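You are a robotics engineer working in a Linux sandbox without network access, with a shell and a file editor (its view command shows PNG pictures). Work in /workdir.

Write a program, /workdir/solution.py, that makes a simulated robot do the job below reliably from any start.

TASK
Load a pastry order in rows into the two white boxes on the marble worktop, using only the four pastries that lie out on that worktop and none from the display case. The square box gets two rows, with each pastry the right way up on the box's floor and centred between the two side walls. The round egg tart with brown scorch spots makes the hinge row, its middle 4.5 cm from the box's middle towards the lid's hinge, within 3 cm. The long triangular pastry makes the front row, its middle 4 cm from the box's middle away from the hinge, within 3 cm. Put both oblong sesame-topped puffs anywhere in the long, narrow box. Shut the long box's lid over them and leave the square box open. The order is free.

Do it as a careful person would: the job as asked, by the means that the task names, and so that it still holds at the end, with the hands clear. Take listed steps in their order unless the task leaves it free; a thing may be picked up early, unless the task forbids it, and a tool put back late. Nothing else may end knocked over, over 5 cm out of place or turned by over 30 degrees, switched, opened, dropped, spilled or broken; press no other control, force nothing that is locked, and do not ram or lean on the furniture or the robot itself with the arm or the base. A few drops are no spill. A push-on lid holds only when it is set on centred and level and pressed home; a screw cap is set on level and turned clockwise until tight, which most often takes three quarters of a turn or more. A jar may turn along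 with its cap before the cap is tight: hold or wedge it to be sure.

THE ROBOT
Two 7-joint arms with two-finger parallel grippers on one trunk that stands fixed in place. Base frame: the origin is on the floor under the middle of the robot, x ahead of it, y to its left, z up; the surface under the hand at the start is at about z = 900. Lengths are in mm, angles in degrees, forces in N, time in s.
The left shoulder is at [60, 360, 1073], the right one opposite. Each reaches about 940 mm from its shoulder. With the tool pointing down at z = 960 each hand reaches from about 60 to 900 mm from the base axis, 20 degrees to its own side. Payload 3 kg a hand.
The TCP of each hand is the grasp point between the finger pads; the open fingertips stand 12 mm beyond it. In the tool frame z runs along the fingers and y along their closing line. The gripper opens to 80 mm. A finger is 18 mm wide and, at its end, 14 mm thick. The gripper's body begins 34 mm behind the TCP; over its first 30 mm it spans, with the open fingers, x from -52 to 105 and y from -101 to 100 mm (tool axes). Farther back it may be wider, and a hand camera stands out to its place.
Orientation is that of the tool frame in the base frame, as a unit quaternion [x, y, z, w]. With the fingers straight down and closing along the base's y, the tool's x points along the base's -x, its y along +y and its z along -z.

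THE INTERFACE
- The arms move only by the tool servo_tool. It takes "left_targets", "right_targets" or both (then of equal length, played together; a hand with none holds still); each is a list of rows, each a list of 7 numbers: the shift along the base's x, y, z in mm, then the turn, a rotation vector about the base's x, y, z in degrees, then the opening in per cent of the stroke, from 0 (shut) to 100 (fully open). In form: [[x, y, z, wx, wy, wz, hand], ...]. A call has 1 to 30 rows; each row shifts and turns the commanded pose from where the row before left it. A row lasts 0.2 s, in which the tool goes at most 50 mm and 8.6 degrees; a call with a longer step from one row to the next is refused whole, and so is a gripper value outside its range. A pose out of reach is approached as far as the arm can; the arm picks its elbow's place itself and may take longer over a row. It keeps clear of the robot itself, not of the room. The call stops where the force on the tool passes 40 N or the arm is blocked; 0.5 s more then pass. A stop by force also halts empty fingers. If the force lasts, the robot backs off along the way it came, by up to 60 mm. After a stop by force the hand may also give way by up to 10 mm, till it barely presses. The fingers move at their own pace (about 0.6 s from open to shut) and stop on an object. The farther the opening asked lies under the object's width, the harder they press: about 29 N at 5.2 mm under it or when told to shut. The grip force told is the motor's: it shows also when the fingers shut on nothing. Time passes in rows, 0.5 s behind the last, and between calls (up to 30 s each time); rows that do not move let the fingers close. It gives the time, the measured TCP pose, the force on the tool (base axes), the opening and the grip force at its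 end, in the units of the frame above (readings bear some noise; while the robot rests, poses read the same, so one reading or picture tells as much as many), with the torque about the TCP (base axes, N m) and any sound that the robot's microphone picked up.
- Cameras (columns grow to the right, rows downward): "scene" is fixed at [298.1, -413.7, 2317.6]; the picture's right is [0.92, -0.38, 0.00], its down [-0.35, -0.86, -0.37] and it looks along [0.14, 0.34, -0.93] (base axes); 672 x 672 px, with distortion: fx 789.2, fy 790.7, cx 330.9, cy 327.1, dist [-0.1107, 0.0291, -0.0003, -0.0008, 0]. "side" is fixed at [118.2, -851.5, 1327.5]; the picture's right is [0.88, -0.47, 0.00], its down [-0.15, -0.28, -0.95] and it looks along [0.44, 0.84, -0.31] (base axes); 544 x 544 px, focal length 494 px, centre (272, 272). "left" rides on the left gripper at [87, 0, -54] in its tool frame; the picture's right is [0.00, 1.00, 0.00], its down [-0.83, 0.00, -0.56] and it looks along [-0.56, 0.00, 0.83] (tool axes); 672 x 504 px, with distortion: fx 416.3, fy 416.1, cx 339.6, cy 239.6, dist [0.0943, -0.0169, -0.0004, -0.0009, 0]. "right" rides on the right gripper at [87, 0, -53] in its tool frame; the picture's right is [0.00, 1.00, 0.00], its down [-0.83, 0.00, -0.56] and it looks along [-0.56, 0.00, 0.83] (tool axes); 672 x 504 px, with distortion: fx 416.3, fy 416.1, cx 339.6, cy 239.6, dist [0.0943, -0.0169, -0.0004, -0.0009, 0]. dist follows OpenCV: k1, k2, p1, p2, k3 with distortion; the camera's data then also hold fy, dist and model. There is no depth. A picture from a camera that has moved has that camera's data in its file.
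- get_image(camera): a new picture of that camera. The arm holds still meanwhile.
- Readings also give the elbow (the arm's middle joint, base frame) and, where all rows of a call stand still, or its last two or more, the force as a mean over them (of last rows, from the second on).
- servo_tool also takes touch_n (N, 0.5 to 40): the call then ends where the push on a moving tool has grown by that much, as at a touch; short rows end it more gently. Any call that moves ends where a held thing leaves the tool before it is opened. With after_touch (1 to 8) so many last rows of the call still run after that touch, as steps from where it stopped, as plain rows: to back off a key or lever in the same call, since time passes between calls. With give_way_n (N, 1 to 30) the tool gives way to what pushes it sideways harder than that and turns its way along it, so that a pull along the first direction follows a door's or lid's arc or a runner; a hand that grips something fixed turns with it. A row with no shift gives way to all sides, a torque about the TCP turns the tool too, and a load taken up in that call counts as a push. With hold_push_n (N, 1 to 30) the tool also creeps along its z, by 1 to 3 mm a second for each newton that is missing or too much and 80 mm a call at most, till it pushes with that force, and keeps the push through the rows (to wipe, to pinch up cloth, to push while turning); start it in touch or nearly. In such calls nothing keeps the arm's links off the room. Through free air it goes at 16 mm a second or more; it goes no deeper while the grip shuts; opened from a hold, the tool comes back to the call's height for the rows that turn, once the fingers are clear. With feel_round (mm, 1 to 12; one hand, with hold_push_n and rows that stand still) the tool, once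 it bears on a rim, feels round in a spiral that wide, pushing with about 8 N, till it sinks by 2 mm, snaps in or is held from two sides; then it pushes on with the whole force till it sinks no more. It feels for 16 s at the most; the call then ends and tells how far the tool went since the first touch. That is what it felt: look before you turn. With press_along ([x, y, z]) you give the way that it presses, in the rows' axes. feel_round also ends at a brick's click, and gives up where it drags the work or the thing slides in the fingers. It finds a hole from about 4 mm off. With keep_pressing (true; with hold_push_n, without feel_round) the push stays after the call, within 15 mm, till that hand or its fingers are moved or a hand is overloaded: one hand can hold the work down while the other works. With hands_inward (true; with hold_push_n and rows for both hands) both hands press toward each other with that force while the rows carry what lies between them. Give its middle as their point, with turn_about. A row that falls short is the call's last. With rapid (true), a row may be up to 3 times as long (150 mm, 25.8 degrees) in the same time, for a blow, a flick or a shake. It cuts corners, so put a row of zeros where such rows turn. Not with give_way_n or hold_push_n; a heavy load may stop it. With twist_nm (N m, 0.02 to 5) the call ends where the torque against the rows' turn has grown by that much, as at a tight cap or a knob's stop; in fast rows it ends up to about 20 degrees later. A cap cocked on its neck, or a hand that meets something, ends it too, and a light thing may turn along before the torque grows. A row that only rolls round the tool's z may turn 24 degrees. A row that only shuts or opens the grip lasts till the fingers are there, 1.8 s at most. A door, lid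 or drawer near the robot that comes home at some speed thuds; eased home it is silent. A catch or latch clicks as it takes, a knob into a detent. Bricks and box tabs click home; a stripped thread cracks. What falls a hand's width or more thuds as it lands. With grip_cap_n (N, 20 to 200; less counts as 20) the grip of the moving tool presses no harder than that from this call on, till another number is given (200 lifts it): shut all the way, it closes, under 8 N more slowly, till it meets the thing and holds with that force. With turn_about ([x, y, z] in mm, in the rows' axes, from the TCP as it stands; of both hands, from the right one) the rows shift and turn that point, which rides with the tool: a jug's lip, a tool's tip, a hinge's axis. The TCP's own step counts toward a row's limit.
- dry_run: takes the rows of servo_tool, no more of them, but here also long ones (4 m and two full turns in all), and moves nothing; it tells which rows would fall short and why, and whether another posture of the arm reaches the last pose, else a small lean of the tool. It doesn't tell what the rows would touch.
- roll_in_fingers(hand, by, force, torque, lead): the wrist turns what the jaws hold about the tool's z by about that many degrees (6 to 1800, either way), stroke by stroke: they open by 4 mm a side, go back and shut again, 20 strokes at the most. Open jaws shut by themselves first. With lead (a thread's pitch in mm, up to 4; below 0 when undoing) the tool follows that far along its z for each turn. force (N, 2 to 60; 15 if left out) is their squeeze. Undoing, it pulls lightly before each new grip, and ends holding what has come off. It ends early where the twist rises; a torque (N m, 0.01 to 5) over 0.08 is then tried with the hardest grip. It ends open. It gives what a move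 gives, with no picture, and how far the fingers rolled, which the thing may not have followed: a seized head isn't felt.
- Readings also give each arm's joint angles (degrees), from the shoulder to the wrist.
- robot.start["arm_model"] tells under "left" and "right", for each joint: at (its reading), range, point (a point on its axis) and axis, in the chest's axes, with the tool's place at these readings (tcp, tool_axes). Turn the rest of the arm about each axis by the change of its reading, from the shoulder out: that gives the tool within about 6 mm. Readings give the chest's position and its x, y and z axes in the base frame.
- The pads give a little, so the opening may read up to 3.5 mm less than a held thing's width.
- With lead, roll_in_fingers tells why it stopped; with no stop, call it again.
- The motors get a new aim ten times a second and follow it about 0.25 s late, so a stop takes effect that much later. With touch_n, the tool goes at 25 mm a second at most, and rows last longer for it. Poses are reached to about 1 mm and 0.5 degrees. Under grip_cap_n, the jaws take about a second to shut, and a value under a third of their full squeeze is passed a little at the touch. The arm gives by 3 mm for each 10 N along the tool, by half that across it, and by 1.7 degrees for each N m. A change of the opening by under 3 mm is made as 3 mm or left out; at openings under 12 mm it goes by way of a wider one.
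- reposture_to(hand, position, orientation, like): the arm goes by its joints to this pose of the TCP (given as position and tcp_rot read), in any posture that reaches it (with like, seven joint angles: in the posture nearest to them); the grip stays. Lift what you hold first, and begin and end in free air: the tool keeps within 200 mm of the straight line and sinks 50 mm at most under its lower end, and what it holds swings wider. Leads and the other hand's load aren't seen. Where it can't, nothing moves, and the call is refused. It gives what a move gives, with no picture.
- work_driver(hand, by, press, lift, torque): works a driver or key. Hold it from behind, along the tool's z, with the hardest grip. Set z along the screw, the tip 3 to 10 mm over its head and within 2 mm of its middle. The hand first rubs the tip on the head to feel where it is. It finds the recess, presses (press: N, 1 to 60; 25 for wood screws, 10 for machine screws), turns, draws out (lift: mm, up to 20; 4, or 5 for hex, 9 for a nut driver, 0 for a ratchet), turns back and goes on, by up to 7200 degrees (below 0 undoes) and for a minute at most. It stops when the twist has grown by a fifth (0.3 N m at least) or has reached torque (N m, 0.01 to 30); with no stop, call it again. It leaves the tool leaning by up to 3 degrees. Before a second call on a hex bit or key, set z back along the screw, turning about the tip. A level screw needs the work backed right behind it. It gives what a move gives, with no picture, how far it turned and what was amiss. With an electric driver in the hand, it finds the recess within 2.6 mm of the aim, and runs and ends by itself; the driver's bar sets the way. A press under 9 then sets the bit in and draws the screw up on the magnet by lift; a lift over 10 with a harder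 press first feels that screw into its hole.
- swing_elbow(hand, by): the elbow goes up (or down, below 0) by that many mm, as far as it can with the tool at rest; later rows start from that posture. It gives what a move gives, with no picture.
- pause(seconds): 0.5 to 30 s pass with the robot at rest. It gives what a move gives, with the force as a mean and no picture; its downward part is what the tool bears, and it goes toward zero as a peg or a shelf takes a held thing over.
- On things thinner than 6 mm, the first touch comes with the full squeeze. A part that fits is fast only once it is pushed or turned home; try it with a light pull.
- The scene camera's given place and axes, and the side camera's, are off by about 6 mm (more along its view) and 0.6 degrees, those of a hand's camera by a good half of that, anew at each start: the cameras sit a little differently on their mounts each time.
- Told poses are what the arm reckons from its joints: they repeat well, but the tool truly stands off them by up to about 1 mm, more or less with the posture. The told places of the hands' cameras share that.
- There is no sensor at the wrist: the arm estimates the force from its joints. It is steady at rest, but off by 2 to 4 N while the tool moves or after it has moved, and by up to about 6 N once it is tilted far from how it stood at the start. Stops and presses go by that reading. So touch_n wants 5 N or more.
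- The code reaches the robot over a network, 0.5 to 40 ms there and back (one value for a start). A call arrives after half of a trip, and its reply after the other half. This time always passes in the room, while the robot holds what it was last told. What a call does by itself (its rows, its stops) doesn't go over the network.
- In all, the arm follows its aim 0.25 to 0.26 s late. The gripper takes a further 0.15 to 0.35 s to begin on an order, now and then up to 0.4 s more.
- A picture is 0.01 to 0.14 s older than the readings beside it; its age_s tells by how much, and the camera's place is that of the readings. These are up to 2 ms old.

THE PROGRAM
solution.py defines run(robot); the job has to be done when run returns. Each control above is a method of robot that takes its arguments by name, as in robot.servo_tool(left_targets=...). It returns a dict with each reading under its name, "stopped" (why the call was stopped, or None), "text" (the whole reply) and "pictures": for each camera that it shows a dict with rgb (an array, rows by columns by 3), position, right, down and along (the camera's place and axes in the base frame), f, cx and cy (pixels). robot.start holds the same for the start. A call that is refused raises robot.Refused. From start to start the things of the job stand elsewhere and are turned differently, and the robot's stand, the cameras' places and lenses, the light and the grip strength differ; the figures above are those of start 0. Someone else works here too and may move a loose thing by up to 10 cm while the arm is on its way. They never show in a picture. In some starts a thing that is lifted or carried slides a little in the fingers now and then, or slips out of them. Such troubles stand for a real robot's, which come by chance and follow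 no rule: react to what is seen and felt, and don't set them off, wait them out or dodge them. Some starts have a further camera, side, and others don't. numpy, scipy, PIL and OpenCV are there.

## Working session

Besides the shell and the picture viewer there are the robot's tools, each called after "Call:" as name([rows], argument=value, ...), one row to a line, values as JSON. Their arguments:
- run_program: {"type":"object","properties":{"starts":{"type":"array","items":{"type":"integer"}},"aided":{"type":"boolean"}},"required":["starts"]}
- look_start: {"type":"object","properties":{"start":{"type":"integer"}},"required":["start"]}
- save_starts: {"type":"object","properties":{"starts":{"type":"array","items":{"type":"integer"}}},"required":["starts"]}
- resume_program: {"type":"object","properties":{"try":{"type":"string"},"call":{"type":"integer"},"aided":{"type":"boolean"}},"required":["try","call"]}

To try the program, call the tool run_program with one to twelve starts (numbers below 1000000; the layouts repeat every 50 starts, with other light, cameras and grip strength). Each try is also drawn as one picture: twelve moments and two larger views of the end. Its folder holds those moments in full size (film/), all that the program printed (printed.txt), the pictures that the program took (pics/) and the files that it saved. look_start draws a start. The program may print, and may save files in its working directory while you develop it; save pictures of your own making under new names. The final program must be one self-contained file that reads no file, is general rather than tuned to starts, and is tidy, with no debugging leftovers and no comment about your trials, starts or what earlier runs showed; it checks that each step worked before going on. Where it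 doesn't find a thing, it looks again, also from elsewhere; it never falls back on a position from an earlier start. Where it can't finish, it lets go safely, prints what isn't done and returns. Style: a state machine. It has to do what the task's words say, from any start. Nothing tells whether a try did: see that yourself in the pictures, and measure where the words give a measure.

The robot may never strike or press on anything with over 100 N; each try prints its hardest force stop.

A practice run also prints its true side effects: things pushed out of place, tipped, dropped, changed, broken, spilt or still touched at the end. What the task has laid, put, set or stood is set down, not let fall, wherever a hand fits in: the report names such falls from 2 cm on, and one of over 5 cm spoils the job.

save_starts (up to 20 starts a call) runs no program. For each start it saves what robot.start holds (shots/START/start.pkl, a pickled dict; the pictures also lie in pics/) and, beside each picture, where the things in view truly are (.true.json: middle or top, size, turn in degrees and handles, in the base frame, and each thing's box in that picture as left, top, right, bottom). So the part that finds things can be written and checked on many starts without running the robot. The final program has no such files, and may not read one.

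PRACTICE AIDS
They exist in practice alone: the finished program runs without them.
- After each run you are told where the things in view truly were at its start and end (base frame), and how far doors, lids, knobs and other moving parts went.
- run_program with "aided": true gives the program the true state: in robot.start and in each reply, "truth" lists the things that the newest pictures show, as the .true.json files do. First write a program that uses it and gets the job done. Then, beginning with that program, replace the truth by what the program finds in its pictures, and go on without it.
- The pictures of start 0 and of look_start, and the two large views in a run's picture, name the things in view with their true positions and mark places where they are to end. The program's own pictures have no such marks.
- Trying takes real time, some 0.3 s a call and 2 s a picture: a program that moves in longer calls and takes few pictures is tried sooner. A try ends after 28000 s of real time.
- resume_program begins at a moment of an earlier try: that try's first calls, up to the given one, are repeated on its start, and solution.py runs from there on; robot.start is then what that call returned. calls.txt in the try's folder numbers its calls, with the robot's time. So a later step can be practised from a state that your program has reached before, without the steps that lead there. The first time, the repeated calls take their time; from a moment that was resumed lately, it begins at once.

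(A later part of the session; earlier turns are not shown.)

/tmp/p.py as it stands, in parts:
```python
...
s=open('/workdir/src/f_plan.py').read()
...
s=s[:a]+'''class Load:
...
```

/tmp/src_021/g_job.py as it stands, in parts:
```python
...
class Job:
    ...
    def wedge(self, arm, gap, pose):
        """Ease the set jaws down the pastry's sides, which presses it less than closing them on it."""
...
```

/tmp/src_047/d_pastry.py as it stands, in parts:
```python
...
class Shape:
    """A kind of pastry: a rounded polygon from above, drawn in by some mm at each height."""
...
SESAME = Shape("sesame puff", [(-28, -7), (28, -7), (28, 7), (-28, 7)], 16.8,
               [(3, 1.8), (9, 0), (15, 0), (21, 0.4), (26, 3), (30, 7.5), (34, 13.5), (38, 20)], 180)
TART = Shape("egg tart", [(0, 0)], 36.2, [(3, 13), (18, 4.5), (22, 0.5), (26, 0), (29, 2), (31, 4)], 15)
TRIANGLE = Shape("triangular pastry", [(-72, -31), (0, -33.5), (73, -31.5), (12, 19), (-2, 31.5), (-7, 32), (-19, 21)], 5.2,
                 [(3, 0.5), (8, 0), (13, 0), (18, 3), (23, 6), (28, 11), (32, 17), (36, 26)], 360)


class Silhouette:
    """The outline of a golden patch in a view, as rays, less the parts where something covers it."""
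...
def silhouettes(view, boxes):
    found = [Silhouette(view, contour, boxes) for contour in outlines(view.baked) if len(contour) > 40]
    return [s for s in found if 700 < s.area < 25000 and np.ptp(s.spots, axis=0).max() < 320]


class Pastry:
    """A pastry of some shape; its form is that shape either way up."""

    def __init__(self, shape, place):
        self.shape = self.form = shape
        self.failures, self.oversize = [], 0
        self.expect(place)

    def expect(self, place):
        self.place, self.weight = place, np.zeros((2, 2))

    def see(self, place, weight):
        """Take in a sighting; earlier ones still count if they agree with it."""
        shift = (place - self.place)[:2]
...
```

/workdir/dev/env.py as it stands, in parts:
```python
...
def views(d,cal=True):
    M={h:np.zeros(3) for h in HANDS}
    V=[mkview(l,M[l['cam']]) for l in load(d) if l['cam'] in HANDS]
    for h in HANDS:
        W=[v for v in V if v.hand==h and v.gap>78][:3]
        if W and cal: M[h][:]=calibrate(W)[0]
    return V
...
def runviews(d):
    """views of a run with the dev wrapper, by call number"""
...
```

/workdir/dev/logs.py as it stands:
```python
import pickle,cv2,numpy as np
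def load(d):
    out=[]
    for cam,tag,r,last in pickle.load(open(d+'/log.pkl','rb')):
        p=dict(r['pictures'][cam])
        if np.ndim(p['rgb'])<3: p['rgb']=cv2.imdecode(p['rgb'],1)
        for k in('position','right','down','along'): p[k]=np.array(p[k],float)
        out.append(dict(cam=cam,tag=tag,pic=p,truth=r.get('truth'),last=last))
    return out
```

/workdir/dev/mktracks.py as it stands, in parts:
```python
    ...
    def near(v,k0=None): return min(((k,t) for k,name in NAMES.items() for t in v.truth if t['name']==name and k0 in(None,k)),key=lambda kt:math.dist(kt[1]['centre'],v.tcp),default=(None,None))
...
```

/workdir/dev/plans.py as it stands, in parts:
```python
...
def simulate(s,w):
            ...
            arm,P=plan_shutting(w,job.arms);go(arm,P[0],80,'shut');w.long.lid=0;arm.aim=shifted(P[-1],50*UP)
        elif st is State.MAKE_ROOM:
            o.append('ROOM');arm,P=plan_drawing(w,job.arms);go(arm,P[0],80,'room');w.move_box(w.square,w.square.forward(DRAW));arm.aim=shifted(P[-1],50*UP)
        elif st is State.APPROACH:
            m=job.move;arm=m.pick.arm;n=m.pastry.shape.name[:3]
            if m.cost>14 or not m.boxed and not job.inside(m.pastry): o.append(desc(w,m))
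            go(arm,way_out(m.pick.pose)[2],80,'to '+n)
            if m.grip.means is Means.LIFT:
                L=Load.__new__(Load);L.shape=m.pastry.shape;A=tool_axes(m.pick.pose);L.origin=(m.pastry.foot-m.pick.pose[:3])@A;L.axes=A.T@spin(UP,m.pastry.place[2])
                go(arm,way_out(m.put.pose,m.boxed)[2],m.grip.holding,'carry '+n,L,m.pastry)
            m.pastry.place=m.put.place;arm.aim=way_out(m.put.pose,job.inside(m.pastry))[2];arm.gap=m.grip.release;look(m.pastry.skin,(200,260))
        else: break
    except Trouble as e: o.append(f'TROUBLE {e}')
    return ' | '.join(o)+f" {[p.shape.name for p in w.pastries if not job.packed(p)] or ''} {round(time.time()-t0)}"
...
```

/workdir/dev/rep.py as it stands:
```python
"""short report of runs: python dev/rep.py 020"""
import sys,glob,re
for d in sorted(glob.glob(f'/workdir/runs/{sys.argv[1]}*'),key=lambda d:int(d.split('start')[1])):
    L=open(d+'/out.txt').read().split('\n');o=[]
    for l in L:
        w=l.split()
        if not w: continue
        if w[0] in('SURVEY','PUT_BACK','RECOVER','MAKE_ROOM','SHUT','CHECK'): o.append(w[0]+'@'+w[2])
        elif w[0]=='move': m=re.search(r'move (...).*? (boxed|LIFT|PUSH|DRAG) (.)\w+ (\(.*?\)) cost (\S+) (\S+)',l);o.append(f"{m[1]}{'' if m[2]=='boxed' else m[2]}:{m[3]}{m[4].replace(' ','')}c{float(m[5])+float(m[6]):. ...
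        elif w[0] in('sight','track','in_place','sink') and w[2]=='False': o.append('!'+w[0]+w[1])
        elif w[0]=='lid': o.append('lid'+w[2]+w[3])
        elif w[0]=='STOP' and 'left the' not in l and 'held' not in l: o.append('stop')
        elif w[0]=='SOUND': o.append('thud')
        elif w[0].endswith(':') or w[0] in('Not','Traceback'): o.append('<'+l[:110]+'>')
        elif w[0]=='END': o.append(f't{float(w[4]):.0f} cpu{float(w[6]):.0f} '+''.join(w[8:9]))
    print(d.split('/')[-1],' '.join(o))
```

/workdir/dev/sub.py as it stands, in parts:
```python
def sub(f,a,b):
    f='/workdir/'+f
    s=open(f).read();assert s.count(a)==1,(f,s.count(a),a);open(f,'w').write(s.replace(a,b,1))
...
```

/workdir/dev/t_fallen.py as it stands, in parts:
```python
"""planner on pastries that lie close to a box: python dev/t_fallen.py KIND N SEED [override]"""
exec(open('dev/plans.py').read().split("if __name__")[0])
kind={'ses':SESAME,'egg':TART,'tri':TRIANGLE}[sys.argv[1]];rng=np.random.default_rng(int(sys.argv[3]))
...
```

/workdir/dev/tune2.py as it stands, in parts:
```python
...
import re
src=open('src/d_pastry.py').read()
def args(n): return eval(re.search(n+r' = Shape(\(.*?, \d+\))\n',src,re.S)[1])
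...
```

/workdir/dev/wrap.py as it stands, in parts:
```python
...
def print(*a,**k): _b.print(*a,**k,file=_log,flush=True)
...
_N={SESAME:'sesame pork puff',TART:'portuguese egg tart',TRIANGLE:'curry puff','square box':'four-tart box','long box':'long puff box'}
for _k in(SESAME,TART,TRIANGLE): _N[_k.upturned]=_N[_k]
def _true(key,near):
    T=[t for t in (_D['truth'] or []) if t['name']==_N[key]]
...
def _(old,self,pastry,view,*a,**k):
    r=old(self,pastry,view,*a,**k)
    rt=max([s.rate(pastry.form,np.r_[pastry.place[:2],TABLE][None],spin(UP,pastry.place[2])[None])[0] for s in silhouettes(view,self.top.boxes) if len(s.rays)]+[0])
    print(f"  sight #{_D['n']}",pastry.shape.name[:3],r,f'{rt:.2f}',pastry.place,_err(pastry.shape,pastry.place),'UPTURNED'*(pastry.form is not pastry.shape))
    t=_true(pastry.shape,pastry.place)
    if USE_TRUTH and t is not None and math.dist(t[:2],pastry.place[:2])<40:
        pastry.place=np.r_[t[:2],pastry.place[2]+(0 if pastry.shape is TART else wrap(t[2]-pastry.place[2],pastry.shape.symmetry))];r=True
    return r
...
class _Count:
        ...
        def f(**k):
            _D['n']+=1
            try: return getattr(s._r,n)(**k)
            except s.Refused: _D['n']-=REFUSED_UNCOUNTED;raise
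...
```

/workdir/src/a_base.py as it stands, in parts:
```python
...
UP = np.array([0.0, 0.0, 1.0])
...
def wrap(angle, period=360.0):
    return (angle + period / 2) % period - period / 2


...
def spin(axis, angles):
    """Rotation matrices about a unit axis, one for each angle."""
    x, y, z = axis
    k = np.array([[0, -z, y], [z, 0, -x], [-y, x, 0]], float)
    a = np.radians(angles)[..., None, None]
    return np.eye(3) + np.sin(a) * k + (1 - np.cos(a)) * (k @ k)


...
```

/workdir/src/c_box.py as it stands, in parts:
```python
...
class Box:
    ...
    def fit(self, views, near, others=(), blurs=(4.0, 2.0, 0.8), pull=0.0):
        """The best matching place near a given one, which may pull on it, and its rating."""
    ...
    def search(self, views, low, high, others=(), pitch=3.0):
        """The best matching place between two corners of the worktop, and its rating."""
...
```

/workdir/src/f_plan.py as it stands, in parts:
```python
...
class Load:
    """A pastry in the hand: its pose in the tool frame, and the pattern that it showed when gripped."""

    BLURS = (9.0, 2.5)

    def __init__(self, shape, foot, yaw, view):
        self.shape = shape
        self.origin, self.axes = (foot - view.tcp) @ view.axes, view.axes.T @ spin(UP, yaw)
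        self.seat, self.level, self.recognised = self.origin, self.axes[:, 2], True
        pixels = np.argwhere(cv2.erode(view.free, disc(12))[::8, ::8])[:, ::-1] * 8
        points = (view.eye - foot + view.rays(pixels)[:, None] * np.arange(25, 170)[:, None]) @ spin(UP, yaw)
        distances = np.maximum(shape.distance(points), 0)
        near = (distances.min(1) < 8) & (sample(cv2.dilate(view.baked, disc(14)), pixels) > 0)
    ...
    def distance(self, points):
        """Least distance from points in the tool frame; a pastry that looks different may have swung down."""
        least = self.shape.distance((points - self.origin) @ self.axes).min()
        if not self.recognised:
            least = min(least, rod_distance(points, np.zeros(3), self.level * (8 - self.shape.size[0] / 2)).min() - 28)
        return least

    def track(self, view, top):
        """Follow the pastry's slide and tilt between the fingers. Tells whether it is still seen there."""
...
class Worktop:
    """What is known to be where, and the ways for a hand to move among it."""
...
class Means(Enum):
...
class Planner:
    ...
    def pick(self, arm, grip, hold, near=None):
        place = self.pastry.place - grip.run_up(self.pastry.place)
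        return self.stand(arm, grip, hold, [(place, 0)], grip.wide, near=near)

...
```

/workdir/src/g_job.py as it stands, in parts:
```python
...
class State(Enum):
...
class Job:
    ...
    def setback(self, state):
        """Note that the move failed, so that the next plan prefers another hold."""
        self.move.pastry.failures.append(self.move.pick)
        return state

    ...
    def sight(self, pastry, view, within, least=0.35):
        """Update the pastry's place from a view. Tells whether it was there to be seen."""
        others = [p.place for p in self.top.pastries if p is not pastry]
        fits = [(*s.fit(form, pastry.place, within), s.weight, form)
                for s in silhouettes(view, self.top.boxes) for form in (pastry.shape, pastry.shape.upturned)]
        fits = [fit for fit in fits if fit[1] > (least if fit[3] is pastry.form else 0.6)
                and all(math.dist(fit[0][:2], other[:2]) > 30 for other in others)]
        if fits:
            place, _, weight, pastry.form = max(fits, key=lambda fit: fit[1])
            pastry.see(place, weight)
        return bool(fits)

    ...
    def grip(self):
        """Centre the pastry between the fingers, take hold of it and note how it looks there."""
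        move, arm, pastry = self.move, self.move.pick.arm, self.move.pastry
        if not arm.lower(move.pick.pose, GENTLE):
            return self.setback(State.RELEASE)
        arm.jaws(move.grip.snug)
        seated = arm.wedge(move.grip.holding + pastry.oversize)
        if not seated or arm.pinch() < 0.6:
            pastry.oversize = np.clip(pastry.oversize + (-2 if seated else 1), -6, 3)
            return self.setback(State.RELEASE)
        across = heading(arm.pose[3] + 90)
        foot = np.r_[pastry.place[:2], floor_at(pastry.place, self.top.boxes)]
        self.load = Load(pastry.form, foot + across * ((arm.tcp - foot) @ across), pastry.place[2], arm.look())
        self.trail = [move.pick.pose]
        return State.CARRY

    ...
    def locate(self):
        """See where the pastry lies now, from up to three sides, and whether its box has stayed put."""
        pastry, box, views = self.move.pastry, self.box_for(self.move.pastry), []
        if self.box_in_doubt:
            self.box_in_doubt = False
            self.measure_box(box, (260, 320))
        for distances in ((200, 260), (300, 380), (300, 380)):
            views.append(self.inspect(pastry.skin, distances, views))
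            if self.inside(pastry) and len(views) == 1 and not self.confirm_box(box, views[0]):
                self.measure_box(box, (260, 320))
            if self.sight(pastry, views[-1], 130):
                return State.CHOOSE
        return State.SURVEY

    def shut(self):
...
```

```bash
cd /workdir && cat dev/tilts.py; python - <<'P'
import glob,re
for d in sorted(glob.glob('runs/04[4-9]_*')+glob.glob('runs/05[0-5]_*')):
    prev=None;st=''
    try: L=open(d+'/out.txt').read().split('\n')
    except: continue
    for l in L:
        w=l.split()
        if not w: continue
        if w[0].isupper() and len(w)>1 and w[1]=='call': st=w[0]
        if w[0]=='move': mv=' '.join(w[1:7]);prev=None
        if w[0]=='track':
            m=re.search(r'z (\d+) tilt (\d+) err (\[.*\]) z (\d+) tilt (\d+)',l)
            if m:
                t=int(m[5])
                if prev is not None and abs(t-prev[0])>=3: print(d[5:],st,mv,w[1],w[2],'tilt',prev[0],'->',t,'z',prev[1],'->',m[4],m[3])
                prev=(t,m[4])
P
```

```text
"""per lift: pinch and true tilts seen at the track stops"""
import sys,re,glob
for d in sorted(sum((glob.glob(f'/workdir/runs/{p}*') for p in sys.argv[2:]),[])):
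    try: L=open(d+'/out.txt').read().split('\n')
    except OSError: continue
    out=[];cur=None
    for l in L:
        if l.startswith('  move'):
            cur=[] if sys.argv[1] in l else None
            if cur is not None: out.append(cur)
        elif cur is not None and l.startswith('  pinch') and not cur: cur.append('p'+l.split()[1][:3])
        elif cur is not None and l.startswith('  track'): cur.append(l.split()[-1])
        elif cur is not None and l.startswith('PUT_BACK'): cur.append('PB')
    if any(out): print(d.split('/')[-1].replace('start',''),' | '.join(' '.join(c) for c in out if c))
048_start27 CARRY sesame puff boxed right (-18, 5) #138 True tilt 0 -> 10 z 991 -> 996 [2.  0.7 1.8]
049_start2 CARRY sesame puff boxed left (-13, 0) #558 True tilt 0 -> 66 z 1005 -> 987 [ -1.3 -15.7  -3.7]
049_start2 CARRY sesame puff boxed left (-13, 0) #564 True tilt 67 -> 79 z 1082 -> 1080 [ -1.8 -13.6  -7.2]
049_start2 CARRY sesame puff boxed left (-13, 0) #567 True tilt 79 -> 82 z 1080 -> 1080 [ -8.5 -12.8  -8.4]
049_start51 CARRY triangular pastry boxed left (0, 0) #398 True tilt 0 -> 3 z 1012 -> 1010 [-2.   1.9 -2.1]
051_start85 CARRY sesame puff boxed right (-18, 5) #218 True tilt 1 -> 18 z 1005 -> 1004 [ 0.6 -1.4  0.9]
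051_start85 SET_DOWN sesame puff boxed right (-18, 5) #224 True tilt 18 -> 1 z 1004 -> 1018 [ 2.6 -0.2  2.1]
055_start2 SET_DOWN sesame puff boxed left (-13, 0) #171 True tilt 0 -> 5 z 1057 -> 1012 [ 0.1 -2.2  3.7]
```

```bash
cd /workdir && grep -h "STOP" runs/*/out.txt | grep -v "left the tool" | sed -E 's/row [0-9]+/row N/; s/(left|right) hand/H/' | cut -c1-100 | sort | uniq -c | sort -rn | head -20; grep -n "passed its limit" runs/055_start82/calls.txt | head -3; sed -n '455,470p' runs/055_start82/calls.txt | cut -c1-420
```

```text
     47     STOP stopped in row N (H): the force on the tool changed
     18     STOP stopped in row N (H): the force on the tool changed by as much as was asked; the c
      9     STOP stopped (H): the force on the tool passed its limit at 40 N (the readings are from
      8     STOP stopped in row N (H): the force on the tool changed by as much as was asked; the 
      8     STOP stopped in row N (H): the force on the tool change
      4     STOP stopped in row N (H): the force on the tool passed its limit at 40 N (the readings
      2     STOP stopped in row N (H): the force on the tool changed by as much as was asked; the
      2     STOP stopped in row N (H): the arm was blocked (forearm on something outside); the com
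      1 ses 42.3 z21 STOP Fz 1.4 | 42.1 42.5 42.5 42.4 42.2 42.1 | 1.5 1.5 0.2 0.4 0.1 | dz -16 tilt 0
      1 ses 42.3 z21 STOP Fz 0.0 | 42.5 42.5 42.5 42.5 42.5 42.5 | 0.6 0.6 0.4 1.5 0.3 | dz -16 tilt 0
      1 ses 42.3 z18 STOP Fz 2.4 | 41.8 42.0 42.0 42.0 42.2 42.2 | 0.7 0.7 0.4 1.4 1.7 | dz -15 tilt 0
      1 ses 42.3 z15 STOP Fz 1.1 | 42.0 42.2 42.2 42.2 42.5 42.5 | 0.9 0.9 0.6 2.6 1.6 | dz -16 tilt 0
      1 ses 41.2 z21 STOP Fz -0.4 | 41.4 41.4 41.4 41.4 41.8 41.8 | 1.5 1.5 1.9 1.6 1.6 | dz -16 tilt 0
      1 ses 40 z21 STOP Fz 0.3 | 39.9 40.3 40.3 40.3 40.7 40.7 | 0.9 0.9 0.7 2.4 2.0 | dz -16 tilt 1
      1 ses 40 z18 STOP Fz 0.1 | 39.9 40.3 40.3 40.2 40.6 40.6 | 1.0 1.0 0.5 1.5 1.4 | dz -15 tilt 0
      1 [379, -231, -3] gap 44.2 z22 +0 v4 | g0 43.9 STOP Fz 1.7 gaps [43.9, 43.9, 43.9, 43.9] sq 0.1 up 0.3
      1 STOPPED stopped in row N (H): the force on the tool changed by as much as was asked; the commanded p
455 588.1 s servo_tool
456 588.8 s servo_tool
457 589.7 s servo_tool
458 590.8 s pause
459 591.5 s servo_tool
460 592.2 s servo_tool
461 593.1 s servo_tool
462 593.8 s servo_tool
463 594.6 s pause
464 595.3 s servo_tool
465 596.0 s servo_tool
466 596.8 s servo_tool
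467 597.9 s pause
468 605.1 s servo_tool
469 605.8 s servo_tool
470 606.7 s servo_tool
```

```bash
cd /workdir && grep -h UPTURNED runs/0[45]*/out.txt | awk '{print $3, $(NF-1)}' | sort | uniq -c; cat > dev/t_side.py <<'P'
exec(open('dev/env.py').read())
SIDE=Shape("sesame puff", [(-30, -3.5), (30, -3.5), (30, 3.5), (-30, 3.5)], 14.8,[(3, 6), (9, 3), (16, 0.5), (24, 0), (32, 0.5), (39, 3), (44, 6), (47, 11)], 180)
def boxes(tr):
    w=Worktop();out=[]
    for b,n in((w.square,'four-tart box'),(w.long,'long puff box')):
        t=[t for t in tr if t['name']==n]
        if t: b.place=np.array([*t[0].get('centre',t[0].get('top'))[:2],t[0]['yaw']],float);out.append(b)
    return out
import re
for run in sys.argv[1:]:
  V=runviews(run)
  for l in open(f'runs/{run}/out.txt'):
    m=re.match(r'\s+sight #(\d+) ses \w+ \S+ \[(.*?)\]',l)
    if not m: continue
    n=int(m[1]);near=np.array(m[2].split(),float);v=V[n]()
    T=[t for t in v.truth if t['name']=='sesame pork puff']
    if not T: continue
    t=min(T,key=lambda t:math.dist(t['centre'][:2],near[:2]));tp=np.array([*t['centre'][:2],t['yaw']],float)
    S=silhouettes(v,boxes(v.truth));o=[];R=[]
    for form in(SESAME,SESAME.upturned,SIDE):
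        p,r=max([s.fit(form,tp,25) for s in S]+[(None,0)],key=lambda f:f[1]);R.append(r)
        if p is not None:
            e=(p-tp)*[1,1,0]@spin(UP,tp[2]);o.append(f'{r:.2f} ({e[0]:.0f},{e[1]:.0f},{wrap(p[2]-tp[2],180):.0f})')
    want=0 if t.get('tilt',0)<45 else 1 if t['tilt']>135 else 2
    if want or np.argmax(R)!=want or R[2]>R[0]-.15: print(run[:3],run[9:],n,v.tag[:3],'tilt',t.get('tilt'),' | '.join(o),'WRONG'*int(np.argmax(R)!=want),flush=True)
P
export OMP_NUM_THREADS=1 OPENBLAS_NUM_THREADS=1; (python dev/t_side.py $(cd runs; ls -d 050_* 051_* 055_*) > /tmp/side2.txt 2>&1 &); python dev/t_side.py 056_start2 | tail -48
```

```text
      3 ses 0
      1 ses 163
     32 ses 170
      3 ses 91
056 2 94 app tilt 170 0.37 (6,-7,-7) | 0.76 (2,-0,-2) | 0.75 (1,2,-2) 
056 2 96 app tilt 170 0.35 (-6,-10,4) | 0.66 (2,1,-4) | 0.62 (3,3,-5) 
056 2 120 loc tilt 170 0.38 (3,-11,-7) | 0.70 (0,-1,-2) | 0.79 (1,-0,-4) WRONG
056 2 126 app tilt 170 0.31 (-1,-9,3) | 0.79 (1,1,-4) | 0.71 (1,2,0) 
056 2 128 app tilt 170 0.41 (12,-7,-8) | 0.66 (1,2,-4) | 0.62 (1,3,-2) 
056 2 154 loc tilt 170 0.42 (1,-11,0) | 0.93 (1,-0,-4) | 0.92 (1,0,-2) 
056 2 159 app tilt 170 0.44 (-1,-7,-4) | 0.94 (2,0,-2) | 0.53 (1,3,1) 
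056 2 161 app tilt 170 0.32 (-2,-7,2) | 0.79 (1,1,-3) | 0.66 (1,3,1) 
056 2 189 loc tilt 170 0.45 (6,-10,-6) | 0.95 (2,-0,-4) | 0.89 (1,0,-1) 
056 2 194 app tilt 170 0.45 (-1,-7,-4) | 0.93 (1,1,-2) | 0.54 (1,3,1) 
056 2 196 app tilt 170 0.32 (-2,-7,3) | 0.81 (2,1,-3) | 0.68 (1,3,1) 
056 2 224 loc tilt 170 0.47 (3,-10,-2) | 0.95 (1,-1,-4) | 0.86 (1,0,-1) 
056 2 230 app tilt 170 0.28 (6,-5,-11) | 0.92 (2,1,-1) | 0.51 (2,6,2) 
056 2 232 app tilt 170 0.22 (13,-13,16) | 0.95 (3,-1,-2) | 0.69 (2,3,0) 
056 2 244 loc tilt 170 0.76 (2,-1,-1) | 0.92 (1,0,-1) | 0.53 (1,5,-0) 
056 2 254 app tilt 170 0.55 (-7,2,3) | 1.02 (2,1,-1) | 0.45 (0,3,7) 
056 2 256 app tilt 170 0.47 (-8,-0,13) | 1.32 (2,0,0) | 0.89 (-0,-1,14) 
056 2 332 loc tilt 170 0.72 (-1,4,1) | 0.88 (3,2,0) | 0.47 (3,4,8) 
056 2 341 app tilt 170 0.55 (18,1,-6) | 0.94 (2,1,0) | 0.56 (4,2,-9) 
056 2 343 app tilt 170 0.89 (47,0,-30) | 1.16 (12,-0,-3) | 1.26 (4,-1,-13) WRONG
056 2 353 app tilt 170 0.60 (-8,3,5) | 1.04 (2,1,-0) | 0.55 (0,2,11) 
056 2 355 app tilt 170 0.53 (-5,2,2) | 1.01 (3,1,0) | 0.45 (1,4,7) 
056 2 357 app tilt 170 0.46 (-8,-0,15) | 1.35 (2,0,1) | 0.90 (0,-0,15) 
056 2 392 loc tilt 91 0.47 (-6,7,-4) | 0.42 (3,5,-12) | 0.80 (3,5,0) 
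056 2 401 app tilt 91 0.45 (26,-2,0) | 0.24 (11,2,-10) | 0.83 (5,2,-1) 
056 2 408 loc tilt 91 0.24 (13,2,1) | 0.22 (4,6,-0) | 0.37 (5,-1,-6) 
056 2 412 loc tilt 91 0.72 (1,-3,0) | 0.47 (3,1,-0) | 0.82 (2,4,0) 
056 2 420 app tilt 91 0.72 (-21,4,-2) | 0.34 (6,-1,-5) | 0.98 (3,4,-1) 
056 2 422 app tilt 91 0.54 (-17,3,-1) | 0.35 (-4,3,8) | 0.75 (4,2,-1) 
056 2 424 app tilt 91 0.74 (-33,5,5) | 0.71 (-10,3,1) | 1.23 (3,4,1) 
056 2 428 app tilt 91 0.57 (-23,-2,-2) | 0.31 (-7,3,7) | 0.86 (2,2,-1) 
056 2 430 app tilt 91 0.84 (-26,5,-5) | 0.59 (-12,4,-0) | 0.96 (2,4,-0) 
056 2 432 app tilt 91  WRONG
056 2 465 loc tilt 91 0.17 (0,3,12) | 0.24 (2,3,16) | 0.64 (3,1,-0) 
056 2 469 loc tilt 91 0.71 (3,11,-0) | 0.57 (2,4,5) | 0.78 (2,6,-1) 
056 2 479 app tilt 91 0.49 (23,-1,-2) | 0.29 (11,2,-10) | 0.69 (2,1,-1) 
056 2 481 app tilt 91 0.46 (23,1,-0) | 0.31 (9,6,1) | 0.65 (13,1,2) 
056 2 483 app tilt 91 0.79 (41,-0,6) | 0.45 (22,4,3) | 0.90 (6,1,-2) 
056 2 487 app tilt 91 0.74 (25,5,4) | 0.33 (8,6,-1) | 0.67 (1,2,4) WRONG
056 2 489 app tilt 91 0.75 (25,4,3) | 0.44 (9,5,-3) | 0.72 (11,3,4) WRONG
056 2 491 app tilt 91 1.04 (64,3,9) | 0.54 (44,-1,5) | 1.29 (12,1,3) 
056 2 495 app tilt 91 0.41 (18,4,5) | 0.24 (4,6,5) | 0.54 (0,3,-1) 
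056 2 506 app tilt 91 0.54 (-22,1,-0) | 0.35 (-7,3,8) | 0.98 (3,2,-1) 
056 2 511 app tilt 91 0.84 (-24,3,-3) | 0.52 (-12,4,1) | 1.00 (0,3,-0) 
056 2 513 app tilt 91  WRONG
056 2 548 loc tilt 91 0.18 (0,3,12) | 0.25 (2,3,16) | 0.65 (3,2,0) 
056 2 552 loc tilt 91 0.72 (3,12,1) | 0.57 (2,5,5) | 0.78 (2,6,-1) 
056 2 560 app tilt 91 0.59 (-23,-1,-1) | 0.35 (-7,2,9) | 0.99 (3,2,-1) 
```

```bash
cd /workdir && grep UPTURNED runs/0[45]*/out.txt | grep "tilt 0" | cut -c1-170; sleep 240; cat /tmp/side2.txt | cut -c1-120 | tail -50
```

```text
runs/050_start52/out.txt:  sight #485 ses True 0.84 [689.4  83.5 209.7] err [3.4 1.5 0.7] z 923 tilt 0 UPTURNED
runs/050_start60/out.txt:  sight #231 ses True 0.85 [556.5 147.2 204.6] err [-0.5  2.2  0.6] z 923 tilt 0 UPTURNED
runs/051_start85/out.txt:  sight #239 ses True 0.92 [694.3 -92.  219.1] err [2.3 1.  0.1] z 923 tilt 0 UPTURNED
050 52 485 loc tilt 0 0.81 (3,-0,0) | 0.86 (4,-0,1) | 0.43 (4,5,1) WRONG
050 60 231 loc tilt 0 0.81 (1,-2,-1) | 0.83 (-1,-2,1) | 0.44 (0,3,-1) WRONG
050 68 93 app tilt 0 1.16 (1,-0,1) | 0.39 (12,5,2) | 1.03 (10,1,0) 
050 69 93 app tilt 0 0.86 (1,-0,-0) | 0.34 (-7,-4,-1) | 0.81 (-8,1,2) 
051 71 103 app tilt 0 0.84 (-0,-1,1) | 0.13 (6,-7,8) | 0.70 (12,-2,3) 
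051 74 163 app tilt 0 0.85 (4,1,1) | 0.40 (-5,3,-1) | 0.71 (-9,1,0) 
051 85 175 app tilt 0 1.11 (1,-0,-0) | 0.31 (9,-3,-5) | 1.00 (13,-1,-0) 
051 85 239 loc tilt 0 0.85 (2,0,0) | 0.91 (2,-1,0) | 0.48 (2,4,-0) WRONG
051 87 182 app tilt 0 0.32 (5,1,-2) | 0.29 (16,-2,-1) | 0.30 (17,-5,5) 
055 2 409 loc tilt 170 0.75 (-2,-1,-2) | 0.71 (2,-0,1) | 0.40 (10,5,-2) WRONG
055 77 110 app tilt 0 0.44 (2,0,-4) | 0.41 (15,-7,-2) | 0.40 (16,-10,1) 
055 77 143 app tilt 0 1.25 (1,-0,-1) | 0.48 (-11,5,-0) | 1.18 (-10,0,-0) 
```

```bash
cd /workdir && cp -r src /tmp/src_055 && python - <<'P'
import sys; sys.path.insert(0,'dev')
from sub import sub,cut
sub('src/d_pastry.py','''(28, 11), (32, 17), (36, 26)], 360)
''','''(28, 11), (32, 17), (36, 26)], 360)
SESAME_ON_EDGE = Shape("sesame puff", [(-30, -3.5), (30, -3.5), (30, 3.5), (-30, 3.5)], 14.8,
                       [(3, 6), (9, 3), (16, 0.5), (24, 0), (32, 0.5), (39, 3), (44, 6), (47, 11)], 180)
''')
sub('src/d_pastry.py','''    """A pastry of some shape; its form is that shape either way up."""

    def __init__(self, shape, place):
        self.shape = self.form = shape
''','''    """A pastry of some shape; its form is that shape as it lies, which a fall may change."""

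    def __init__(self, shape, place):
        self.shape = self.form = shape
        self.forms = [shape, shape.upturned] + [SESAME_ON_EDGE] * (shape is SESAME)
''')
sub('src/g_job.py','''for form in (pastry.shape, pastry.shape.upturned)]''','''for form in pastry.forms]''')
sub('src/g_job.py','''pastry.form = max(fits, key=lambda fit: fit[1])''','''pastry.form = max(fits, key=lambda fit: fit[1] + 0.15 * (fit[3] is pastry.form))''')
sub('src/g_job.py','''            if self.sight(pastry, views[-1], 130):
                return State.CHOOSE
''','''            if self.sight(pastry, views[-1], 130):
                stuck = self.move.grip.means is Means.DRAG and math.dist(pastry.place[:2], self.move.pick.place[:2]) < 10
                return self.setback(State.CHOOSE) if stuck else State.CHOOSE
''')
sub('src/f_plan.py','''        return least

    def track''','''        return least - self.DOUBT

    def track''')
sub('src/f_plan.py','''    BLURS = (9.0, 2.5)
''','''    BLURS, DOUBT = (9.0, 2.5), 5.0
''')
sub('src/g_job.py','''(-2 if seated else 1), -6, 3)''','''(-2 if seated else 1), -8, 3)''')
sub('dev/plans.py','L.shape=m.pastry.shape;','L.shape=m.pastry.shape;L.recognised=True;')
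P
export OMP_NUM_THREADS=1 OPENBLAS_NUM_THREADS=1
(python dev/plans.py $(seq 0 2 39) > /tmp/p1.txt 2>&1 &); (python dev/plans.py $(seq 1 2 39) > /tmp/p2.txt 2>&1 &) ; dev/mk 'QUICK=True'
```

```text
undefined {'tocsr', 'col', 'trouble'} unused set() long []
built
```

Call:
resume_program(try="056_start2", call=1027, aided=true)

```text
start 2: the program ran to its end; ended at 2376 s after 620 calls; force stops 3, the hardest at 40 N; side effects: none; picture: runs/057_start2/film.png
truly, at the start (base frame, mm): portuguese egg tart middle [644.0, 502.0, 915.0], turned 82.0 degrees; four-tart box top [664.0, 340.0, 901.0], turned -176.0 degrees; curry puff middle [479.0, 437.0, 918.0], turned -88.0 degrees; sesame pork puff middle [489.0, 169.0, 919.0], turned 143.0 degrees; long puff box top [707.0, 51.0, 901.0], turned 120.0 degrees; sesame pork puff middle [554.0, -131.0, 919.0], turned -52.0 degrees; long puff box lid middle [657.0, 22.0, 1008.0], turned to 98.0 degrees (shut 0.0, open 115.0); four-tart box lid middle [674.0, 209.0, 1038.0], turned to 115.0 degrees (shut 0.0, open 115.0); four-tart box middle [664.0, 340.0, 925.0], turned -176.0 degrees; long puff box middle [707.0, 51.0, 926.0], turned 120.0 degrees
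truly, at the end (base frame, mm): portuguese egg tart middle [665.0, 328.0, 919.0], turned 54.0 degrees; four-tart box top [661.0, 374.0, 901.0], turned -175.0 degrees; curry puff middle [659.0, 413.0, 922.0], turned 5.0 degrees; sesame pork puff middle [455.0, 100.0, 922.0], turned -150.0 degrees; long puff box top [712.0, 54.0, 901.0], turned 117.0 degrees; sesame pork puff middle [726.0, 25.0, 923.0], turned -157.0 degrees; long puff box lid middle [660.0, 27.0, 1008.0], turned to 98.4 degrees (shut 0.0, open 115.0)
truly, parts that move: long puff box lid turns from 0 (shut) to 115 (open) degrees: 98 at the start, 98 to 98.4 on the way, 98.4 at the end; four-tart box lid turns from 0 (shut) to 115 (open) degrees: 115 at the start, 115 to 115 on the way, 115 at the end
```

```bash
cd /workdir; python dev/rep.py 057; dev/lg 057_start2 0 330 | grep -v '^ [~>]' | grep -v "left the tool" | cut -c1-120| head -100; cat /tmp/p1.txt /tmp/p2.txt | sort -n | cut -c1-200
```

```text
057_start2 SURVEY@0 ses:l(-13,0)c9 ses:l(-18,0)c10 ses:l(-13,0)c12 PUT_BACK@149 ses:l(-18,0)c13 <Traceback (most recent call last):> <    try: r=old(self)> <KeyError: <<run_path>.Shape object at 0x7ffa17df5810>> <CARRY: <<run_path>.Shape object at 0x7ffa17df5810>> RECOVER@204 PUT_BACK@204 ses:l(-25,0)c14 PUT_BACK@257 ses:l(-13,0)c15 PUT_BACK@310 ses:l(-13,5)c16 ses:l(-9,0)c17 <Traceback (most recent call last):> <    try: r=old(self)> <KeyError: <<run_path>.Shape object at 0x7ffa17df5810>> <CARRY: <<run_path>.Shape object at 0x7ffa17df5810>> RECOVER@397 PUT_BACK@397 ses:l(-18,0)c18 <Traceback (most recent call last):> <    try: r=old(self)> <KeyError: <<run_path>.Shape object at 0x7ffa17df5810>> <CARRY: <<run_path>.Shape object at 0x7ffa17df5810>> RECOVER@446 PUT_BACK@446 ses:l(-18,5)c18 <Traceback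 (most recent call last):> <    try: r=old(self)> <KeyError: <<run_path>.Shape object at 0x7ffa17df5810>> <CARRY: <<run_path>.Shape object at 0x7ffa17df5810>> RECOVER@492 PUT_BACK@492 ses:l(-25,0)c19 stop <Traceback (most recent call last):> <    try: r=old(self)> <KeyError: <<run_path>.Shape object at 0x7ffa17df5810>> <CARRY: <<run_path>.Shape object at 0x7ffa17df5810>> RECOVER@543 PUT_BACK@543 ses:l(-13,0)c20 <Traceback (most recent call last):> <    try: r=old(self)> <KeyError: <<run_path>.Shape object at 0x7ffa17df5810>> <CARRY: <<run_path>.Shape object at 0x7ffa17df5810>> RECOVER@589 PUT_BACK@589 CHECK@600 <Not done: 1 sesame puff not in its place.> <Not done: the long box's lid is not shut.> t2376 cpu290 173
SURVEY call 0 t=1552
 found [('ses', [467.0, 109.0, -138.0]), ('ses', [726.0, 25.0, -157.0]), ('egg', [665.0, 328.0, 54.0]), ('tri', [659.0, 
CHOOSE call 22 t=1576
 move sesame puff boxed left (-13, 0) cost 0.2 8.7 [ 467. 109. -138.] -> [695.2 87. 207. ] cpu 3
APPROACH call 22 t=1576
 sight #33 ses True 0.99 [ 466.9 111.7 -138.2] err [-0.1 2.7 -0.2] z 922 tilt 99 UPTURNED
 sight #35 ses True 1.42 [ 465.6 111.6 -138.8] err [-1.4 2.6 -0.8] z 922 tilt 99 UPTURNED
GRIP call 36 t=1596
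 sink #54 True 920.1 41.8 0.1 peak 2.3
 pinch 0.08 gap 41.8
RELEASE call 58 t=1616
LOCATE call 62 t=1621
 sight #67 ses True 0.82 [ 465.8 111.5 -137.6] err [-1.2 1.5 0.4] z 922 tilt 99 UPTURNED
CHOOSE call 67 t=1626
 move sesame puff boxed left (-18, 0) cost 0.4 9.5 [ 465.8 111.5 -137.6] -> [695.2 87. 207. ] cpu 3
APPROACH call 67 t=1626
 sight #75 ses True 1.01 [ 465.1 110.5 -137.9] err [-1.9 0.5 0.1] z 922 tilt 99 UPTURNED
 sight #77 ses True 1.86 [ 464.5 110.7 -138.5] err [-2.5 0.7 -0.5] z 922 tilt 99 UPTURNED
GRIP call 78 t=1643
 sink #96 True 920.0 39.8 0.3 peak 2.1
 pinch 0.32 gap 39.8
RELEASE call 100 t=1664
LOCATE call 104 t=1669
 sight #109 ses True 0.95 [ 464.3 110.7 -142.1] err [-2.7 1.7 -3.1] z 922 tilt 99 UPTURNED
CHOOSE call 109 t=1674
 move sesame puff boxed left (-13, 0) cost 1.2 10.7 [ 464.3 110.7 -142.1] -> [695.2 87. 207. ] cpu 3
APPROACH call 109 t=1674
 sight #117 ses True 0.96 [ 465.2 111.1 -139.4] err [-1.8 2.1 -0.4] z 922 tilt 99 UPTURNED
 sight #119 ses True 1.40 [ 465. 111.2 -139.6] err [-2. 2.2 -0.6] z 922 tilt 99 UPTURNED
GRIP call 120 t=1691
 sink #138 True 920.2 38.1 1.1 peak 4.0
 pinch 1.10 gap 38.4
CARRY call 143 t=1712
 pinch 0.18 gap 37.7
PUT_BACK call 149 t=1718
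 pinch 0.36 gap 37.7
RELEASE call 154 t=1724
LOCATE call 158 t=1728
 sight #163 ses True 0.81 [ 463.2 109.2 -141.5] err [0.2 1.2 0.5] z 922 tilt 99 UPTURNED
CHOOSE call 163 t=1733
 move sesame puff boxed left (-18, 0) cost 1.4 11.5 [ 463.2 109.2 -141.5] -> [695.2 87. 207. ] cpu 4
APPROACH call 163 t=1733
 sight #171 ses True 1.04 [ 461.3 107.8 -141.6] err [-1.7 -0.2 0.4] z 922 tilt 99 UPTURNED
 sight #173 ses True 1.83 [ 461. 108.6 -141.8] err [-2. 0.6 0.2] z 922 tilt 99 UPTURNED
GRIP call 174 t=1751
 sink #193 True 919.7 38.4 0.2 peak 3.8
 pinch 0.66 gap 38.4
CARRY call 198 t=1772
 pinch 0.48 gap 38.1
Traceback (most recent call last):
 File "solution.py", line 1923, in _
 try: r=old(self)
 File "solution.py", line 1718, in carry
 if not self.holds_well(arm.look()):
 File "solution.py", line 1563, in holds_well
 return self.move.pick.arm.holds() and self.load.track(view, self.top) and self.load.steady
 File "solution.py", line 1847, in <lambda>
 setattr(cls,name,lambda self,*a,**k:f(old,self,*a,**k))
 File "solution.py", line 1892, in _
 print(f" track #{_D['n']}",r,f"{_D['climb']:.2f} z {c[2]:.0f} tilt {np.degrees(np.arccos(min(1,A[2,2]))):.0f}",_err(sel
 File "solution.py", line 1841, in _err
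 t=_true(key,place)
 File "solution.py", line 1836, in _true
 T=[t for t in (_D['truth'] or []) if t['name']==_N[key]]
KeyError: <<run_path>.Shape object at 0x7ffa17df5810>

CARRY: <<run_path>.Shape object at 0x7ffa17df5810>
RECOVER call 204 t=1779
PUT_BACK call 204 t=1779
 pinch 0.44 gap 38.1
RELEASE call 209 t=1785
LOCATE call 213 t=1789
 sight #219 ses True 0.63 [ 463.1 109.7 -144.8] err [-0.9 1.7 -1.8] z 922 tilt 99 UPTURNED
CHOOSE call 219 t=1796
 move sesame puff boxed left (-25, 0) cost 2.5 11.7 [ 463.1 109.7 -144.8] -> [695.2 87. 207. ] cpu 4
APPROACH call 219 t=1796
 sight #225 ses True 1.21 [ 464.2 110.1 -143.7] err [ 0.2 2.1 -0.7] z 922 tilt 99 UPTURNED
 sight #227 ses False 0.00 [ 464.2 110.1 -143.7] err [ 0.2 2.1 -0.7] z 922 tilt 99 UPTURNED
GRIP call 228 t=1808
 sink #246 True 920.3 38.4 0.8 peak 2.7
 pinch 1.28 gap 38.4
CARRY call 251 t=1829
 pinch 0.30 gap 38.1
PUT_BACK call 257 t=1836
 pinch 0.28 gap 38.1
RELEASE call 261 t=1840
LOCATE call 265 t=1845
 sight #270 ses True 0.95 [ 457.9 107.8 -144.8] err [-3.1 0.8 -2.8] z 922 tilt 99 UPTURNED
CHOOSE call 270 t=1850
 move sesame puff boxed left (-13, 0) cost 2.2 12.7 [ 457.9 107.8 -144.8] -> [695.2 87. 207. ] cpu 4
APPROACH call 270 t=1850
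 sight #278 ses True 0.99 [ 460.3 108.6 -142.2] err [-0.7 1.6 -0.2] z 922 tilt 99 UPTURNED
 sight #280 ses True 1.39 [ 458.3 108.6 -143.5] err [-2.7 1.6 -1.5] z 922 tilt 99 UPTURNED
GRIP call 281 t=1868
 sink #299 True 919.5 38.4 0.5 peak 2.0
 pinch 0.84 gap 38.4
CARRY call 304 t=1888
 pinch 0.10 gap 38.1
PUT_BACK call 310 t=1894
 pinch 0.18 gap 38.1
0 ses DRAG100 r0 c15(28,30)  36
1 [carry ses n5 z1015 sup1] | [carry ses n6 z1015 sup1] | tri LIFT70 l-25 c13 | [carry tri n5 z1006 sup1]  46
2 [carry ses n4 z1100 sup1] | ROOM | [carry ses n6 z1100 sup1]  42
3 [carry ses n5 z1015 sup1]  18
4 ses LIFT70 r0 c11 | tri DRAG280 r-33 c22(20,26)  45
5 [carry ses n5 z1100 sup1] | [carry ses n5 z1100 sup1]  22
6 [carry ses n5 z1100 sup1]  18
7   18
8 tri DRAG100 l-13 c15(22,30) | [carry tri n5 z1006 sup1]  27
9 ses r-13/5 c15(8,5) | [carry ses n6 z1009 sup1] | tri DRAG100 l0 c13  35
10 [carry ses n6 z1015 sup1] | tri DRAG100 l-25 c17(9,16) | [carry tri n5 z1100 sup1] | [carry egg n5 z1100 sup1]  45
11   18
12 [carry ses n4 z1100 sup1]  23
13   24
14 [carry egg n5 z1016 sup1]  22
15 [carry ses n7 z1015 sup1] | ses l-25 c14(8,5) | [carry ses n6 z1018 sup1] | ROOM | egg LIFT130 l42 c14 | [carry egg n5 z1010 sup1]  92
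16 [carry ses n8 z1015 sup1] | ses LIFT45 l8 c12 | [carry ses n7 z1015 sup1]  59
17   19
18 [carry ses n6 z1100 sup1] | [carry egg n6 z1170 sup1]  24
19 ses DRAG100 l0 c14 | [carry tri n5 z1100 sup1] | [carry egg n4 z1100 sup1]  40
20   28
21 ses r-13 c14(3,6) | [carry ses n8 z1015 sup1]  27
22 [carry tri n7 z1006 sup1] | [carry egg n5 z1019 sup1]  22
23   23
24   20
25 [carry ses n6 z1015 sup1] | ses DRAG45 l0 c13 | [carry ses n5 z1015 sup1]  49
26   23
27 ses r-13/-5 c14(8,4)  21
28 [carry tri n6 z1006 sup1]  22
29 [carry ses n7 z1015 sup1] | tri DRAG70 l0 c11  34
30 [carry egg n7 z1019 sup1]  20
31   25
32 [carry ses n6 z1012 sup1] | [carry tri n5 z1006 sup1] | egg DRAG170 l-33 c16(10,22)  50
33   20
34 tri l0/5 c17(11,2)  42
35 [carry ses n5 z1100 sup1] | ses r-18/5 c15(19,6) | [carry ses n7 z1100 sup1] | tri l0/5 c17(11,2)  40
36 [carry ses n5 z1100 sup1] | ses LIFT70 r0 c15(26,18) | [carry ses n6 z1100 sup1] | tri DRAG45 l0 c13  58
37 tri PUSH21 l-13 c16(4,4)  21
38 [carry ses n7 z1015 sup1] | ses DRAG45 l0 c15(30,30)  43
39 ses r-13/-5 c16(18,2)  24
```

```bash
cd /workdir && python - <<'P'
import sys; sys.path.insert(0,'dev')
from sub import sub,cut
sub('dev/wrap.py','for _k in(SESAME,TART,TRIANGLE): _N[_k.upturned]=_N[_k]','for _k in(SESAME,TART,TRIANGLE): _N[_k.upturned]=_N[_k]\n_N[SESAME_ON_EDGE]=_N[SESAME]')
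sub('dev/wrap.py',"'UPTURNED'*(pastry.form is not pastry.shape))","('ONEDGE' if pastry.form is SESAME_ON_EDGE else 'UPTURNED')*(pastry.form is not pastry.shape))")
sub('src/g_job.py','''(-2 if seated else 1), -8, 3)''','''(-2 if seated else 1), -6, 3)''')
sub('src/g_job.py','''arm.wedge(move.grip.holding + pastry.oversize)''','''arm.wedge(move.grip.holding + pastry.oversize - 6 * (pastry.form is SESAME_ON_EDGE))''')
P
dev/mk 'QUICK=True'
```

```text
undefined {'col', 'trouble', 'tocsr'} unused set() long []
built
```

Call:
resume_program(try="056_start2", call=1027, aided=true)

```text
start 2: the program ran to its end; ended at 1782 s after 194 calls; force stops 0; side effects: none; picture: runs/058_start2/film.png
truly, at the start (base frame, mm): portuguese egg tart middle [644.0, 502.0, 915.0], turned 82.0 degrees; four-tart box top [664.0, 340.0, 901.0], turned -176.0 degrees; curry puff middle [479.0, 437.0, 918.0], turned -88.0 degrees; sesame pork puff middle [489.0, 169.0, 919.0], turned 143.0 degrees; long puff box top [707.0, 51.0, 901.0], turned 120.0 degrees; sesame pork puff middle [554.0, -131.0, 919.0], turned -52.0 degrees; long puff box lid middle [657.0, 22.0, 1008.0], turned to 98.0 degrees (shut 0.0, open 115.0); four-tart box lid middle [674.0, 209.0, 1038.0], turned to 115.0 degrees (shut 0.0, open 115.0); four-tart box middle [664.0, 340.0, 925.0], turned -176.0 degrees; long puff box middle [707.0, 51.0, 926.0], turned 120.0 degrees
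truly, at the end (base frame, mm): portuguese egg tart middle [665.0, 328.0, 919.0], turned 54.0 degrees; four-tart box top [661.0, 374.0, 901.0], turned -175.0 degrees; curry puff middle [659.0, 413.0, 922.0], turned 5.0 degrees; sesame pork puff middle [693.0, 85.0, 926.0], turned -152.0 degrees; sesame pork puff middle [726.0, 25.0, 923.0], turned -157.0 degrees; long puff box lid middle [716.0, 56.0, 952.0], turned to -0.0 degrees (shut 0.0, open 115.0)
truly, parts that move: long puff box lid turns from 0 (shut) to 115 (open) degrees: 98 at the start, -0 to 98.4 on the way, -0 at the end; four-tart box lid turns from 0 (shut) to 115 (open) degrees: 115 at the start, 115 to 115 on the way, 115 at the end
```

```bash
cd /workdir && python dev/rep.py 058; dev/mk ''
```

```text
058_start2 SURVEY@0 ses:l(-13,0)c9 SHUT@97 lid2[-0.0] CHECK@165 t1782 cpu20 171
undefined {'col', 'tocsr', 'trouble'} unused set() long []
built
```

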